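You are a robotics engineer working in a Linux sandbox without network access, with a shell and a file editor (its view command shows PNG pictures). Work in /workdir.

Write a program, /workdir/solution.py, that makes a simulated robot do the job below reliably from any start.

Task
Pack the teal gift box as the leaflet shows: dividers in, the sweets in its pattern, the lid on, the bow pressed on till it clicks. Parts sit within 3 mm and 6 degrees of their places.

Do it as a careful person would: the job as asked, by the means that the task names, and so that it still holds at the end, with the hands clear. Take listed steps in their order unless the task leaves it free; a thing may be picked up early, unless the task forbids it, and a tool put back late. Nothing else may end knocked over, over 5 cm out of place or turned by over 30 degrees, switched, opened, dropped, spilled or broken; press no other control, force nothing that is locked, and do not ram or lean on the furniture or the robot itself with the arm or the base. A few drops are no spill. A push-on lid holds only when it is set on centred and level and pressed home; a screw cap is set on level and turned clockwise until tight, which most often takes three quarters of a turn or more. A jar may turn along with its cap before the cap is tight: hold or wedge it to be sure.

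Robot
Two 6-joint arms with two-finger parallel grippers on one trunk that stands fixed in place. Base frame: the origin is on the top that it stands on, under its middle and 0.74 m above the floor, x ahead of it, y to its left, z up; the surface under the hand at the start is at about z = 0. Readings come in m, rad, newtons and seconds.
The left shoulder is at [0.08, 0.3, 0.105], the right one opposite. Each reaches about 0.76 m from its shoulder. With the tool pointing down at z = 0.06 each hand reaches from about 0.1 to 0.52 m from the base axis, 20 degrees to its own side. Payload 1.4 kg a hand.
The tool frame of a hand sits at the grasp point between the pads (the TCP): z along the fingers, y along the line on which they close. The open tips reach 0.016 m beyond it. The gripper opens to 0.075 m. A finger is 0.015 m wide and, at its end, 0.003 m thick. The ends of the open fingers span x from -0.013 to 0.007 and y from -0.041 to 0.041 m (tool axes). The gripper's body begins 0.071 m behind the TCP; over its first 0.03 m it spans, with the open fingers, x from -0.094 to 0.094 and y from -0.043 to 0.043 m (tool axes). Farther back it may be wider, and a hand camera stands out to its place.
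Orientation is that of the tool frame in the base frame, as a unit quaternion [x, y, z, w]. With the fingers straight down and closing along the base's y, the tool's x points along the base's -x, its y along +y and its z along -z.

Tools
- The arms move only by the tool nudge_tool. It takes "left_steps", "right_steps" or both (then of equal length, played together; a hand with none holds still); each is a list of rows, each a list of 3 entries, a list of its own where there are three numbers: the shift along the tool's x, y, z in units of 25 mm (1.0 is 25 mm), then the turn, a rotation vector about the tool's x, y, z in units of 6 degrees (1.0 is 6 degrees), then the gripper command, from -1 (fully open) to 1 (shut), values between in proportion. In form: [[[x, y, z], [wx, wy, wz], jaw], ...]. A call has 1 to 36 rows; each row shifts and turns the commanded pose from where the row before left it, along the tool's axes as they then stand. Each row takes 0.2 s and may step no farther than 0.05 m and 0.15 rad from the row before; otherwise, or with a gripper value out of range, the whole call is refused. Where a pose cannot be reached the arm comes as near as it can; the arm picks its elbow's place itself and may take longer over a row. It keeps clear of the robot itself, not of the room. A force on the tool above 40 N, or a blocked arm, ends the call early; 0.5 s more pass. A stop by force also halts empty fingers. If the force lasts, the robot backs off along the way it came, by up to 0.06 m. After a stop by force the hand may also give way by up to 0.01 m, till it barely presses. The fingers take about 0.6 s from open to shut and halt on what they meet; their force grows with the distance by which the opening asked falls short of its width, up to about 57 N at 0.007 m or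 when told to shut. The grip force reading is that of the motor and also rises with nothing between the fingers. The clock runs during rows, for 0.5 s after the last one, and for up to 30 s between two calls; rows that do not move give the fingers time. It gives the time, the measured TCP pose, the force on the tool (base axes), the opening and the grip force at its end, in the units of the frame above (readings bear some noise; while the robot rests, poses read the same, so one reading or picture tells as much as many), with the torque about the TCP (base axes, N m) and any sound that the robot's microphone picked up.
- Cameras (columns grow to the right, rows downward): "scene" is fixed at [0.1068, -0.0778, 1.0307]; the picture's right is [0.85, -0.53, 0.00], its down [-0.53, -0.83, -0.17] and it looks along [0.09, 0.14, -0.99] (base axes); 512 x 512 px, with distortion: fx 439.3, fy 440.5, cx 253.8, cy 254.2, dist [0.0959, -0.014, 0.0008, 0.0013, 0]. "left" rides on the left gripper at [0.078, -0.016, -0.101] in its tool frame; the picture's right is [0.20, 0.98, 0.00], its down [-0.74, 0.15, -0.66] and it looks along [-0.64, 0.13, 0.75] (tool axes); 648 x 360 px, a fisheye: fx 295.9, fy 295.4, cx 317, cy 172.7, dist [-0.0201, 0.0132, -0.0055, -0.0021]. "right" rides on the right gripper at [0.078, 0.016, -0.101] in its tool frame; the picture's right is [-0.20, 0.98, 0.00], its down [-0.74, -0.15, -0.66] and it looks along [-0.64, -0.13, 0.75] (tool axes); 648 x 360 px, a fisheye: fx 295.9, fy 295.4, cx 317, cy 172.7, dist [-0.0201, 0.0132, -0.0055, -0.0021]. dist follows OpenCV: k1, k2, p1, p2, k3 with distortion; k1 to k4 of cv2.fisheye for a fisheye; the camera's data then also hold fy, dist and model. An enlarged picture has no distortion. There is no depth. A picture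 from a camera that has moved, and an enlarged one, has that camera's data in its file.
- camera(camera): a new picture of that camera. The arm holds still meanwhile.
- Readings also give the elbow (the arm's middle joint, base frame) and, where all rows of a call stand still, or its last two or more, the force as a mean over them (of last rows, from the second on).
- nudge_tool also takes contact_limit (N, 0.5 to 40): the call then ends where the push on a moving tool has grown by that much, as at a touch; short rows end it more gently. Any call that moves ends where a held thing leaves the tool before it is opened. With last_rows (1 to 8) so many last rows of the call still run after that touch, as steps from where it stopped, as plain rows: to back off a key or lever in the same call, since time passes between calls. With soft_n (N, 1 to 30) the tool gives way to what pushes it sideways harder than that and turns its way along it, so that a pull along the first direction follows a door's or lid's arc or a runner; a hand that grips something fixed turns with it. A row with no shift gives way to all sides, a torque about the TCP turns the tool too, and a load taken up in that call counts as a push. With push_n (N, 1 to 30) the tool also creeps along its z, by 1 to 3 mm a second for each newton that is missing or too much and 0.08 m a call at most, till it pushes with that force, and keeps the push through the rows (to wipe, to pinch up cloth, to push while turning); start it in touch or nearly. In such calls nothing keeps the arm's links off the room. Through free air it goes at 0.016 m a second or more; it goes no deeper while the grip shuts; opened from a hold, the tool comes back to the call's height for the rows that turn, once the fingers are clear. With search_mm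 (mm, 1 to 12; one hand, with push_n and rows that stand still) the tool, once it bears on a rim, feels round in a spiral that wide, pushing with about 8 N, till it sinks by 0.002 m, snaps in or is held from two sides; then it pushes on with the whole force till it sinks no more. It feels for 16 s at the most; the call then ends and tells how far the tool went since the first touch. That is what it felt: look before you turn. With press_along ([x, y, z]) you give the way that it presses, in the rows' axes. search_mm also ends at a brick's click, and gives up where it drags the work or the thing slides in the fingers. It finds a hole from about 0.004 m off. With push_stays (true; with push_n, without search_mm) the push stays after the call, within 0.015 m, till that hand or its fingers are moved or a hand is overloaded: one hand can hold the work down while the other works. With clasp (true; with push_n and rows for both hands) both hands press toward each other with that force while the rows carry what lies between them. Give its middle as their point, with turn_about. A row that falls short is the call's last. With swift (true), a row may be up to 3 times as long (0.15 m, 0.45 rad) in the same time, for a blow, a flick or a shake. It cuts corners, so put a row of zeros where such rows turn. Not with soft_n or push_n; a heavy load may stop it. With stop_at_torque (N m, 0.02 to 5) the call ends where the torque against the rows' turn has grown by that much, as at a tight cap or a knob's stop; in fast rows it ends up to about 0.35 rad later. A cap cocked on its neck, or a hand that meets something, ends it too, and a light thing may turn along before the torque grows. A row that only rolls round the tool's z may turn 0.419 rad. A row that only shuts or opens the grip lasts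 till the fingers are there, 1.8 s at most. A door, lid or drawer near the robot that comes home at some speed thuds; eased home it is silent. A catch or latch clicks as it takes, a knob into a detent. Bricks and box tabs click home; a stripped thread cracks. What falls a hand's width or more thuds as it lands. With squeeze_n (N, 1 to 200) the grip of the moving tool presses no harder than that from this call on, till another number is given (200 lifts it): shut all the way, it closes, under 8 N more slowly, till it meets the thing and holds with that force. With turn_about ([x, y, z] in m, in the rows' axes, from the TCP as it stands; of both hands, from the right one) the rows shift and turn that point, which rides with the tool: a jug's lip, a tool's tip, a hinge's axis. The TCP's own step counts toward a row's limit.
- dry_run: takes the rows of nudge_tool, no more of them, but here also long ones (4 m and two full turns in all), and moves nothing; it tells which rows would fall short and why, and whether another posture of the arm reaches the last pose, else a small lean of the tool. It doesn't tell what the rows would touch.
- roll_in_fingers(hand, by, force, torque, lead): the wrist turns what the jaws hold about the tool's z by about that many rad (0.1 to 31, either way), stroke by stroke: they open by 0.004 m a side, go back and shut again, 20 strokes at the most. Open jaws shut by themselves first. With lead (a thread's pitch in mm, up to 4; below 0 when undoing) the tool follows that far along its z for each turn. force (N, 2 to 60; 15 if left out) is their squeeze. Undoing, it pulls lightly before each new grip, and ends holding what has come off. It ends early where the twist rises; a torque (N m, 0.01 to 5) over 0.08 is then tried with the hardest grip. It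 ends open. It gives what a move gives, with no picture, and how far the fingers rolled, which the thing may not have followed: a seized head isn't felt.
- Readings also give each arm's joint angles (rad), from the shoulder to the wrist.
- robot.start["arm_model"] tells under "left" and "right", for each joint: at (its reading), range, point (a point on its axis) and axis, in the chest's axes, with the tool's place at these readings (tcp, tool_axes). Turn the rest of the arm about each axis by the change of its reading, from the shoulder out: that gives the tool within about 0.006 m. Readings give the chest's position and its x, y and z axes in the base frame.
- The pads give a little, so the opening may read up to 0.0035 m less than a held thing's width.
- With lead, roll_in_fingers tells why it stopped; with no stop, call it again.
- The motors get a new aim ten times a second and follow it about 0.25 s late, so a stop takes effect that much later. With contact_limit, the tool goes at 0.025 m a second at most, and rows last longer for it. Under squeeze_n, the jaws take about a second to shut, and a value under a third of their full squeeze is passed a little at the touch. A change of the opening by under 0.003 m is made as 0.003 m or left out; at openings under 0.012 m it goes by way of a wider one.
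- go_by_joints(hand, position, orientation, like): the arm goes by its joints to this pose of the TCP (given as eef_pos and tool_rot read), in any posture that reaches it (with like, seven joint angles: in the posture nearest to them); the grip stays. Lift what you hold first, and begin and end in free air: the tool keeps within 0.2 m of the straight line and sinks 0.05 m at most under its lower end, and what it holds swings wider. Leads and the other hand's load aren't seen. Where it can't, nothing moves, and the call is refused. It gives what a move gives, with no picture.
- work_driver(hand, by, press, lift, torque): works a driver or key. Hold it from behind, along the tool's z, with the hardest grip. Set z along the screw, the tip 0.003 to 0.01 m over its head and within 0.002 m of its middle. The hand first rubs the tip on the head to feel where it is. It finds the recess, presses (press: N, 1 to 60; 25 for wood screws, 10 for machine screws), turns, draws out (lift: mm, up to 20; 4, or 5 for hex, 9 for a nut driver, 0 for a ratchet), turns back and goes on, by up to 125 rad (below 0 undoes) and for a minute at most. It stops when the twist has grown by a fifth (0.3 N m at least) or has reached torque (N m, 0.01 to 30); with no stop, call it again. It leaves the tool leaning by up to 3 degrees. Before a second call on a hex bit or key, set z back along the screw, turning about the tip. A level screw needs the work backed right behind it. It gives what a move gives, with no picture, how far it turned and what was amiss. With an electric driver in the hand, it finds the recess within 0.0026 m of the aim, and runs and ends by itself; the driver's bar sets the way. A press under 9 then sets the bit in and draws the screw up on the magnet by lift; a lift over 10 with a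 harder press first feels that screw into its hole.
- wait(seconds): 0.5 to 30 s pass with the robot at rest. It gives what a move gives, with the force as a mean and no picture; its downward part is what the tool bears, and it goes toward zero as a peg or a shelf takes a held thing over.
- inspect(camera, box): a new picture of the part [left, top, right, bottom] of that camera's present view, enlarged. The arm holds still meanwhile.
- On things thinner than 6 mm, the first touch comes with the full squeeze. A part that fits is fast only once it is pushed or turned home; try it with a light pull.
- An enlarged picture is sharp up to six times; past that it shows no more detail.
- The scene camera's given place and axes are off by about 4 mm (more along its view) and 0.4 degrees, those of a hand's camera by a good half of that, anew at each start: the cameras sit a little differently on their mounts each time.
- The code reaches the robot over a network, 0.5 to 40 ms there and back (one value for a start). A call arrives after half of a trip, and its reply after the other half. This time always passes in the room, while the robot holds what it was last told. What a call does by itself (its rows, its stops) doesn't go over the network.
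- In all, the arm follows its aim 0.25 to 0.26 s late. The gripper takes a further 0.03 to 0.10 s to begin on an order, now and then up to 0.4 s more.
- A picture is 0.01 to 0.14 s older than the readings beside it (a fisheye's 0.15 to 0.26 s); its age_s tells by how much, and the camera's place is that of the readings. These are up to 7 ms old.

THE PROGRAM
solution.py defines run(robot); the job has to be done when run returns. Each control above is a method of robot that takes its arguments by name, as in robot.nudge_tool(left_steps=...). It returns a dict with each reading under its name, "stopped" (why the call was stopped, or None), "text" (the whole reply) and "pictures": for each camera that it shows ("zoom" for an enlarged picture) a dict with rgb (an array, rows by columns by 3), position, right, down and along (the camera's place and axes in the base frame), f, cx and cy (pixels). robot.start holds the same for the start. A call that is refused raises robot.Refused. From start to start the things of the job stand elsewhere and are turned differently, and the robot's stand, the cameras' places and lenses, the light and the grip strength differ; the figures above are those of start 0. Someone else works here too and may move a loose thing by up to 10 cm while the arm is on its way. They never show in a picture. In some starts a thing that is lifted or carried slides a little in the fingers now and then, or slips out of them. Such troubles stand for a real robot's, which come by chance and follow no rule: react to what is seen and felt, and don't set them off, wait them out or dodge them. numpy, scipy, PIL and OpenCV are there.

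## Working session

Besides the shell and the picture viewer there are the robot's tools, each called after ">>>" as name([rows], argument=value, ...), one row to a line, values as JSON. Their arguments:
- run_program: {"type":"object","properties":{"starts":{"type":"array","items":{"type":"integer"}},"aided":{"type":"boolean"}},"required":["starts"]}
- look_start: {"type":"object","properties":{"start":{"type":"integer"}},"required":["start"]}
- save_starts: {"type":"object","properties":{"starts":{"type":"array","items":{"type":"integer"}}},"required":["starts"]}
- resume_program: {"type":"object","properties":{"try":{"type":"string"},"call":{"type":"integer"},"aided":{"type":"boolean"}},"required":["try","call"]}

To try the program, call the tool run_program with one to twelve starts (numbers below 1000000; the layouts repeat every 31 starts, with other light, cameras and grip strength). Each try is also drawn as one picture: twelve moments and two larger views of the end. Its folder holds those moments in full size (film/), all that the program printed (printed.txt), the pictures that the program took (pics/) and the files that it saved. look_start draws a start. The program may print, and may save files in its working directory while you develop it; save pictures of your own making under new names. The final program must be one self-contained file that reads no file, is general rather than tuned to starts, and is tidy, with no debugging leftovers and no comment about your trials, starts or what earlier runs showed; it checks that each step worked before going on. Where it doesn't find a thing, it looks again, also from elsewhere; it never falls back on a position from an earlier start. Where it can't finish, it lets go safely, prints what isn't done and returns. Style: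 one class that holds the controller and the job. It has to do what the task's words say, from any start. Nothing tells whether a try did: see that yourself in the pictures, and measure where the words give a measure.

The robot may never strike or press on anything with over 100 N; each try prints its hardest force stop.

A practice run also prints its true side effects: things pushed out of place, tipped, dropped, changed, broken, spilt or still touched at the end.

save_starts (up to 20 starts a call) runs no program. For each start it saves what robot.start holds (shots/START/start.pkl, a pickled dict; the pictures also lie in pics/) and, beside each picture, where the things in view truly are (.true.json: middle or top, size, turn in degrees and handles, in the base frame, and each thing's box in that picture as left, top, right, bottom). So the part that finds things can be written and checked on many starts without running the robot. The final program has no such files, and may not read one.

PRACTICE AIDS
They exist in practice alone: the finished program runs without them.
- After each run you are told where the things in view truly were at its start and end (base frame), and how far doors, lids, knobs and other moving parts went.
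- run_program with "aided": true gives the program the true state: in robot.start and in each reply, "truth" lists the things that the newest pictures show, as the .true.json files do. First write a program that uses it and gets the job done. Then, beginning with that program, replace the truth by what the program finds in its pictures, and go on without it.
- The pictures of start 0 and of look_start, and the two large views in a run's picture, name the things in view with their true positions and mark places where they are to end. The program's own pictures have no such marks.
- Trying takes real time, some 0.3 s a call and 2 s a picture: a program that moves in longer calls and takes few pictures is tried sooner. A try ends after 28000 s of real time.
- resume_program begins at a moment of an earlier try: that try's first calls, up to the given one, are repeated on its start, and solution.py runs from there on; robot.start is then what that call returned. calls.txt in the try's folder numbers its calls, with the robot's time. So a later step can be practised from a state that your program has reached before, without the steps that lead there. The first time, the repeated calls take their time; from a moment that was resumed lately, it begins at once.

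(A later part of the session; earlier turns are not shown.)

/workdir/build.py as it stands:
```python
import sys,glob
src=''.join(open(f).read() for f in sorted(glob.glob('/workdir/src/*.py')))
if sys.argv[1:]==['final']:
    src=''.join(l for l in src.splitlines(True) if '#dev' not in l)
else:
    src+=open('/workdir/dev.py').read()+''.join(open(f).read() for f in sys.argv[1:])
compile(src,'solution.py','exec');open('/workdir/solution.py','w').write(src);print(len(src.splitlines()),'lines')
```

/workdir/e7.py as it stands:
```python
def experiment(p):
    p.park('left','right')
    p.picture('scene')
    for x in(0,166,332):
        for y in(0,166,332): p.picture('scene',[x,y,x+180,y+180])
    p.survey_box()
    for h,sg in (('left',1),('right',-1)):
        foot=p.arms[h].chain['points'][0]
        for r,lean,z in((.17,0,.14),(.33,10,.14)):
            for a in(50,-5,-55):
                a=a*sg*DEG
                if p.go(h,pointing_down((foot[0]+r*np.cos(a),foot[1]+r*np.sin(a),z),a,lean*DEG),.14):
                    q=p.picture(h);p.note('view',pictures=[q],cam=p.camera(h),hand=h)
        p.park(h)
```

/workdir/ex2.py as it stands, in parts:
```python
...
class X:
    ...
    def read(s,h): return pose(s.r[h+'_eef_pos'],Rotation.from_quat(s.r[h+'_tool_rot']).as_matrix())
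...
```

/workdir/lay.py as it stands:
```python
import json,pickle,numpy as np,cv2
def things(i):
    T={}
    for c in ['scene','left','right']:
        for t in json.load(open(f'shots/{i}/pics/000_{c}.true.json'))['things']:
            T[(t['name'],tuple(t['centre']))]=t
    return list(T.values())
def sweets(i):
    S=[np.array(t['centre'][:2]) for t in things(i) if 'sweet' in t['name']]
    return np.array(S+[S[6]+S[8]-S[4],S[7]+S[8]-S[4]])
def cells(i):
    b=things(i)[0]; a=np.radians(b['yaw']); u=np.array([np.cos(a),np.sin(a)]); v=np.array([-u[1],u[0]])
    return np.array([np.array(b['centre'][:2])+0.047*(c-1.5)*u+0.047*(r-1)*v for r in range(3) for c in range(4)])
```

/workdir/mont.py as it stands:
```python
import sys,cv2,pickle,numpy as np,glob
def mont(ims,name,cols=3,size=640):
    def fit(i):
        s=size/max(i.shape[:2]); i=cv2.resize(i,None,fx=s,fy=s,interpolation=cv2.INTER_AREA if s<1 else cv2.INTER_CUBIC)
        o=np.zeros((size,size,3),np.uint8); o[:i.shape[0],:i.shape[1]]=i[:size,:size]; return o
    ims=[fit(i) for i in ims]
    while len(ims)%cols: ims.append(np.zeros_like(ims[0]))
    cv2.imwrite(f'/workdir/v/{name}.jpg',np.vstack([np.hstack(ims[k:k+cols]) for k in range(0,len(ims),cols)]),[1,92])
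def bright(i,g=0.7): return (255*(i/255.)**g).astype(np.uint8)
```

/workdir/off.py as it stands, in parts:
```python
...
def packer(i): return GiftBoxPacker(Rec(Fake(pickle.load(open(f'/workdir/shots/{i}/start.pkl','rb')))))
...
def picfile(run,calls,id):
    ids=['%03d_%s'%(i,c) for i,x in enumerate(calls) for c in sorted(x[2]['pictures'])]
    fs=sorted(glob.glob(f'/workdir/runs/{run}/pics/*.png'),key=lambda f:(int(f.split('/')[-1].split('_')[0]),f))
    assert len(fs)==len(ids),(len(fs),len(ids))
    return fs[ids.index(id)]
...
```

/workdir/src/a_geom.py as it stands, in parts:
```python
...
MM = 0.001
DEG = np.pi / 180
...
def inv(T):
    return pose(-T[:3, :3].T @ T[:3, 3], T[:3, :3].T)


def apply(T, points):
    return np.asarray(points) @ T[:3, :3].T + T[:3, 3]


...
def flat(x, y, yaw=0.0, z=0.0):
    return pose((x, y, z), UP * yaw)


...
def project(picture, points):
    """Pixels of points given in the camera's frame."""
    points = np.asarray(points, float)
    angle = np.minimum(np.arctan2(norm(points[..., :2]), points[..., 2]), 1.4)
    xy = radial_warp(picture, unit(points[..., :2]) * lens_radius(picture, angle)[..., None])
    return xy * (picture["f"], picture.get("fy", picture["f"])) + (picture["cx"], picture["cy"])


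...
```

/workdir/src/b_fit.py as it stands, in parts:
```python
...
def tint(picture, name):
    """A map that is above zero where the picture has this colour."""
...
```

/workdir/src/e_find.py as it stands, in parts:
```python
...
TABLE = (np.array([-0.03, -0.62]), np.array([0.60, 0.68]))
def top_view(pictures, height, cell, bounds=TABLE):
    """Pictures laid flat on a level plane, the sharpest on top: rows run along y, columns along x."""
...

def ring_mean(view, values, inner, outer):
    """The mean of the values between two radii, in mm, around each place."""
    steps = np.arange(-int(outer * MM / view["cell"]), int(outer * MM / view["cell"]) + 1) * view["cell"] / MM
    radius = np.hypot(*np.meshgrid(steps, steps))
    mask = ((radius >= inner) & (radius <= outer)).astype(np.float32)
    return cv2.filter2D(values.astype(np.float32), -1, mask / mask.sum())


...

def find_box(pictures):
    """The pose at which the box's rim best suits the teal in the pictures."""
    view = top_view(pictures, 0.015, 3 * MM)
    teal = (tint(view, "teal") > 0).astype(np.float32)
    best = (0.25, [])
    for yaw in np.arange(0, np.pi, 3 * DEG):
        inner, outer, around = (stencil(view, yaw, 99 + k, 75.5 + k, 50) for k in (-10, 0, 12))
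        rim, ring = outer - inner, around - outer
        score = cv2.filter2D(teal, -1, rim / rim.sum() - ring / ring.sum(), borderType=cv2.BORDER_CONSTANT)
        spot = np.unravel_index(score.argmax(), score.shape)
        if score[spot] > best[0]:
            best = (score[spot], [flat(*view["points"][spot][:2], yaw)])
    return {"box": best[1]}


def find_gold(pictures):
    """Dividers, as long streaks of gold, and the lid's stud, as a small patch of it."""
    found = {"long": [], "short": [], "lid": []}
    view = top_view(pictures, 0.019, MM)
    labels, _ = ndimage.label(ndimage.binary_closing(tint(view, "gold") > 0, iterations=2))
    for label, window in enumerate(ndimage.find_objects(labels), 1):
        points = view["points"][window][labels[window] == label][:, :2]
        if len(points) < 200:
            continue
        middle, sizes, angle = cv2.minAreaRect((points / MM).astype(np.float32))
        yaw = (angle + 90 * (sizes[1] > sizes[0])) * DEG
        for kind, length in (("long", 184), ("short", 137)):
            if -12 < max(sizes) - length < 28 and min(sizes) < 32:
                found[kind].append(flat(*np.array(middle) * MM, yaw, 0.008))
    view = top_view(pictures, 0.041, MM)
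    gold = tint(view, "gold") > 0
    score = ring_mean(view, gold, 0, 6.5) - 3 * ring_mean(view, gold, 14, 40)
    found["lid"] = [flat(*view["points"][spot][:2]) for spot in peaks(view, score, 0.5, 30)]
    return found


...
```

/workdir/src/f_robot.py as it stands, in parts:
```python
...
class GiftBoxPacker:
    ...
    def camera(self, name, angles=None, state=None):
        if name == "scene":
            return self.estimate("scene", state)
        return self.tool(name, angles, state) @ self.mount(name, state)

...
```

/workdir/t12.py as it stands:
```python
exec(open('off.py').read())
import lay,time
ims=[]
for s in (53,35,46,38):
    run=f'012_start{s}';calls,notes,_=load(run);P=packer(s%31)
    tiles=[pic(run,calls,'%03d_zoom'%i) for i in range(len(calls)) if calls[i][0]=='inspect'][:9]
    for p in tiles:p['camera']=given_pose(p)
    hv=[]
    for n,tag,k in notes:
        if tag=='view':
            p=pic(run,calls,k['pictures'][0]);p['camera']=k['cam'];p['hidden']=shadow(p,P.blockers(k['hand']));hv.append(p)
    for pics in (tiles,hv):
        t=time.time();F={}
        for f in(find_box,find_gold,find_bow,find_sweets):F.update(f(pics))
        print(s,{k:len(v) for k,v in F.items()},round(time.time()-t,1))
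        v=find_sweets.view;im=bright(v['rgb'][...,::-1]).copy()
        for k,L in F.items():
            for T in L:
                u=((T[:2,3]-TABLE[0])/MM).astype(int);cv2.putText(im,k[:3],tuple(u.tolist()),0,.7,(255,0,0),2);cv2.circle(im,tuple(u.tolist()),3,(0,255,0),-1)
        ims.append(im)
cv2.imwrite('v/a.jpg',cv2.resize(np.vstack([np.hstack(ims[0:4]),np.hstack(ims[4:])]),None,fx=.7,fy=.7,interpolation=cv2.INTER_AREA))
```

View /workdir/v/a.jpg

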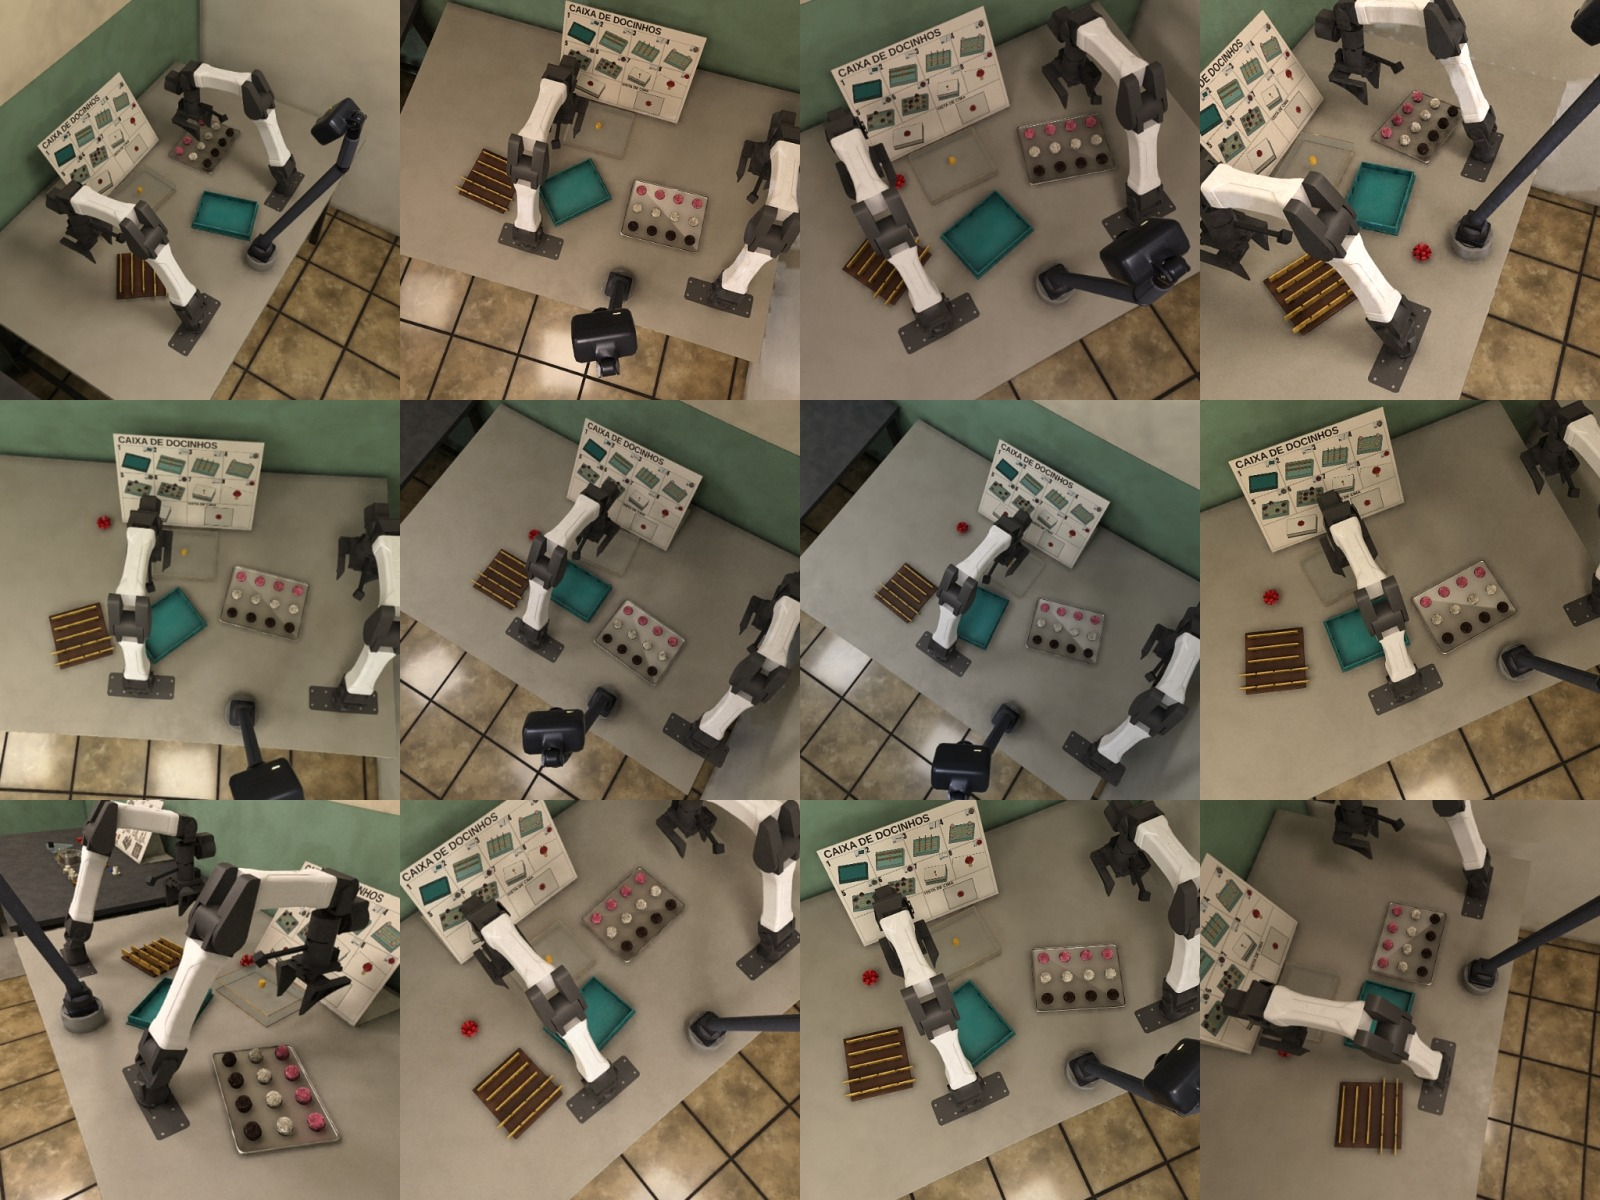

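```bash
cd /workdir; cat > t13.py <<'E'
exec(open('off.py').read())
ims=[]
for i in(4,14,18,12):
    P=packer(i);p=dict(P.robot.start['pictures']['scene']);C=P.camera('scene');im=cv2.resize(bright(p['rgb'][...,::-1]),None,fx=1.5,fy=1.5)
    for z,col in((-.74,(0,0,255)),(0,(0,255,0))):
      for y in(-.4,-.5,-.6,-.7):
        u=project(p,apply(inv(C),np.linspace((-.6,y,z),(0 if z<0 else .7,y,z),20)))*1.5
        if z==0:u=u[9:]
        cv2.polylines(im,[u.astype(np.int32)],False,col,1);cv2.putText(im,str(y),tuple(u[3].astype(int).tolist()),0,.5,col,1)
    ims.append(im[200:,300:])
mont(ims,'a',4,450)
E
python t13.py
```

```text
(no output)
```

View /workdir/v/a.jpg

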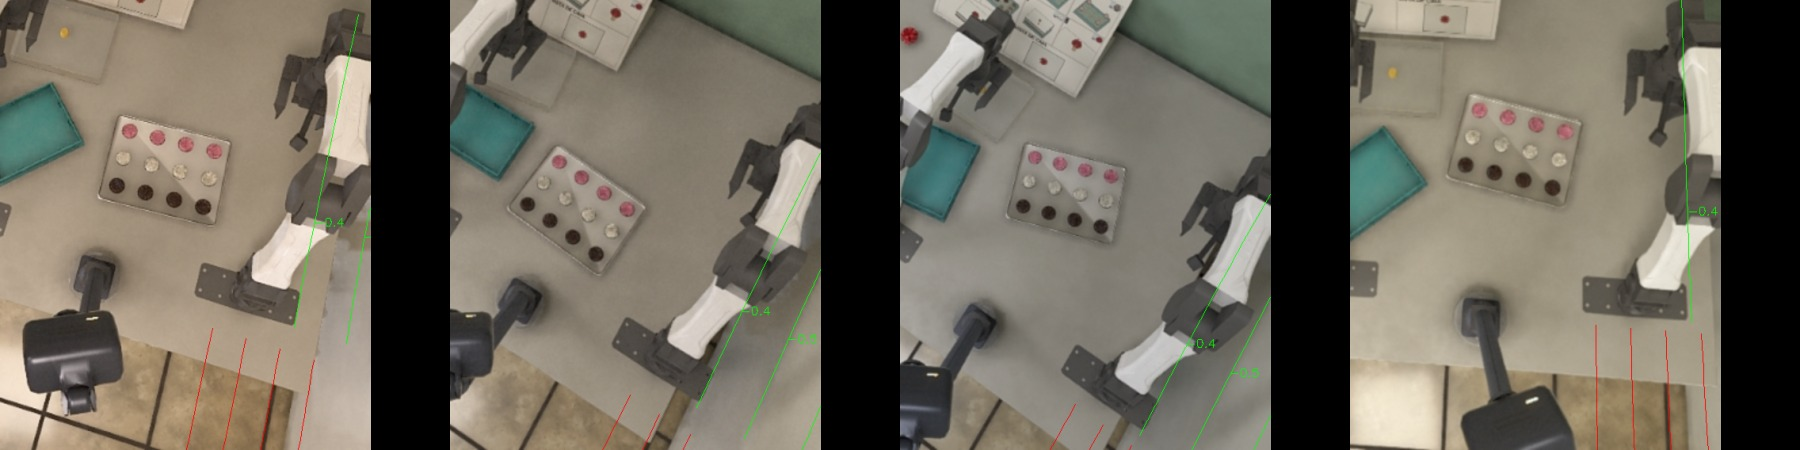

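```bash
cd /workdir
python - <<'E'
s=open('/workdir/src/e_find.py').read()
a=s.index('def ring_mean');b=s.index('def find_box');c=s.index('def find_gold')
s=s[:a]+'''def patches(view, mask, close, trim, least):
    """The patches of a mask that lie wholly in view, each with its middle, size in mm and yaw.

    Gaps up to twice close are filled first, and then strands up to twice trim are dropped.
    """
    mask = mask.astype(np.uint8)
    for operation, radius in ((cv2.MORPH_CLOSE, close), (cv2.MORPH_OPEN, trim)):
        disc = cv2.getStructuringElement(cv2.MORPH_ELLIPSE, (2 * radius + 1,) * 2)
        mask = cv2.morphologyEx(mask, operation, disc)
    labels, _ = ndimage.label(mask)
    fringe = ndimage.binary_dilation(~view["seen"], iterations=3, border_value=1)
    found = []
    for label, window in enumerate(ndimage.find_objects(labels), 1):
        inside = labels[window] == label
        if inside.sum() >= least and not fringe[window][inside].any():
            points = view["points"][window][inside][:, :2]
            middle, sizes, angle = cv2.minAreaRect((points / MM).astype(np.float32))
            found.append(SimpleNamespace(
                middle=np.array(middle) * MM, length=max(sizes), width=min(sizes), area=inside.sum(),
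                yaw=(angle + 90 * (sizes[1] > sizes[0])) * DEG))
    return found


def round_patches(view, mask, close, trim, low, high):
    """Middles of the patches that a round thing makes, also seen at a slant; the roundest first."""
    found = [p for p in patches(view, mask, close, trim, 0.5 * low ** 2)
             if low < p.width < high and p.length < 2.6 * p.width and p.area > 0.65 * p.length * p.width]
    return [p.middle for p in sorted(found, key=lambda p: p.length / p.width)]


'''+s[b:c]+'''def find_dividers(pictures):
    view = top_view(pictures, 0.019, MM)
    streaks = patches(view, tint(view, "gold") > 0, 3, 0, 300)
    return {kind: [flat(*p.middle, p.yaw, 0.008) for p in streaks
                   if -10 < p.length - length < 28 and p.width < 34 and p.area > 2.4 * p.length]
            for kind, length in (("long", 184), ("short", 137))}


def find_lid(pictures):
    """The lid is clear, so it is found by its gold stud."""
    view = top_view(pictures, 0.041, MM)
    return {"lid": [flat(*xy) for xy in round_patches(view, tint(view, "gold") > 0, 2, 3, 8, 18)]}


def find_bow(pictures):
    view = top_view(pictures, 0.012, MM)
    return {"bow": [flat(*xy) for xy in round_patches(view, tint(view, "red") > 0, 4, 5, 38, 60)]}


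def find_sweets(pictures, bounds=TABLE):
    """Sweets are round patches that are dark brown, pink or speckled."""
    view = top_view(pictures, 0.018, MM, bounds)
    red, green, blue = np.moveaxis(cv2.GaussianBlur(view["rgb"].astype(np.float32), (0, 0), 1.5), 2, 0)
    other = (tint(view, "teal") > 0) | (tint(view, "gold") > 0)
    pink = ((red - green) / (red + green + 12) > 0.17) & (blue > 0.92 * green) & (red > 0.7 * np.median(red))
    dark = (green < 0.42 * np.median(green)) & (red > green) & (red < 2.2 * green) & ~pink
    shade = np.log(view["rgb"].sum(2, dtype=np.float32) + 30)
    grain = cv2.medianBlur(np.abs(shade - cv2.medianBlur(shade, 5)), 5)
    speckled = (grain > max(0.012, 2.5 * np.median(grain[view["seen"]]))) & ~dark & ~pink & ~other
    speckled &= green > 0.6 * np.median(green)
    find_sweets.view = dict(view, masks=[dark, speckled, pink])  #dev
    return {kind: [flat(*xy, 0, 0.004) for xy in round_patches(view, mask, 2, 7, 21, 40)]
            for kind, mask in (("chocolate", dark), ("coconut", speckled), ("pink", pink))}
'''
open('/workdir/src/e_find.py','w').write(s)
s=open('/workdir/t12.py').read()
s=s.replace('find_box,find_gold,','find_box,find_dividers,find_lid,').replace("        ims.append(im)","        for m,c in zip(v['masks'],((0,255,255),(0,0,255),(255,255,0))): im[m&~ndimage.binary_erosion(m)]=c\n        ims.append(im)")
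open('/workdir/t12.py','w').write(s)
E
python build.py e7.py; python t12.py
```

```text
1015 lines
53 {'box': 1, 'long': 1, 'short': 4, 'lid': 1, 'bow': 1, 'chocolate': 4, 'coconut': 4, 'pink': 4} 1.7
53 {'box': 1, 'long': 1, 'short': 0, 'lid': 1, 'bow': 1, 'chocolate': 5, 'coconut': 4, 'pink': 4} 2.4
35 {'box': 1, 'long': 0, 'short': 3, 'lid': 0, 'bow': 1, 'chocolate': 7, 'coconut': 4, 'pink': 5} 1.7
35 {'box': 1, 'long': 1, 'short': 3, 'lid': 2, 'bow': 0, 'chocolate': 6, 'coconut': 5, 'pink': 4} 2.7
46 {'box': 1, 'long': 2, 'short': 3, 'lid': 4, 'bow': 1, 'chocolate': 4, 'coconut': 5, 'pink': 4} 1.7
46 {'box': 1, 'long': 1, 'short': 3, 'lid': 1, 'bow': 1, 'chocolate': 4, 'coconut': 3, 'pink': 3} 2.2
38 {'box': 1, 'long': 2, 'short': 3, 'lid': 1, 'bow': 1, 'chocolate': 6, 'coconut': 4, 'pink': 5} 1.6
38 {'box': 1, 'long': 2, 'short': 3, 'lid': 0, 'bow': 1, 'chocolate': 4, 'coconut': 4, 'pink': 3} 2.7
```

```bash
cd /workdir; python - <<'E'
s=open('t12.py').read()
s=s.replace("for pics in (tiles,hv):","for pics in (tiles,):").replace("cv2.resize(np.vstack([np.hstack(ims[0:4]),np.hstack(ims[4:])]),None,fx=.7,fy=.7,interpolation=cv2.INTER_AREA)","cv2.resize(np.hstack(ims)[80:1200],None,fx=.75,fy=.75,interpolation=cv2.INTER_AREA)")
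open('t12b.py','w').write(s)
E
python t12b.py >/dev/null
```

```text
(no output)
```

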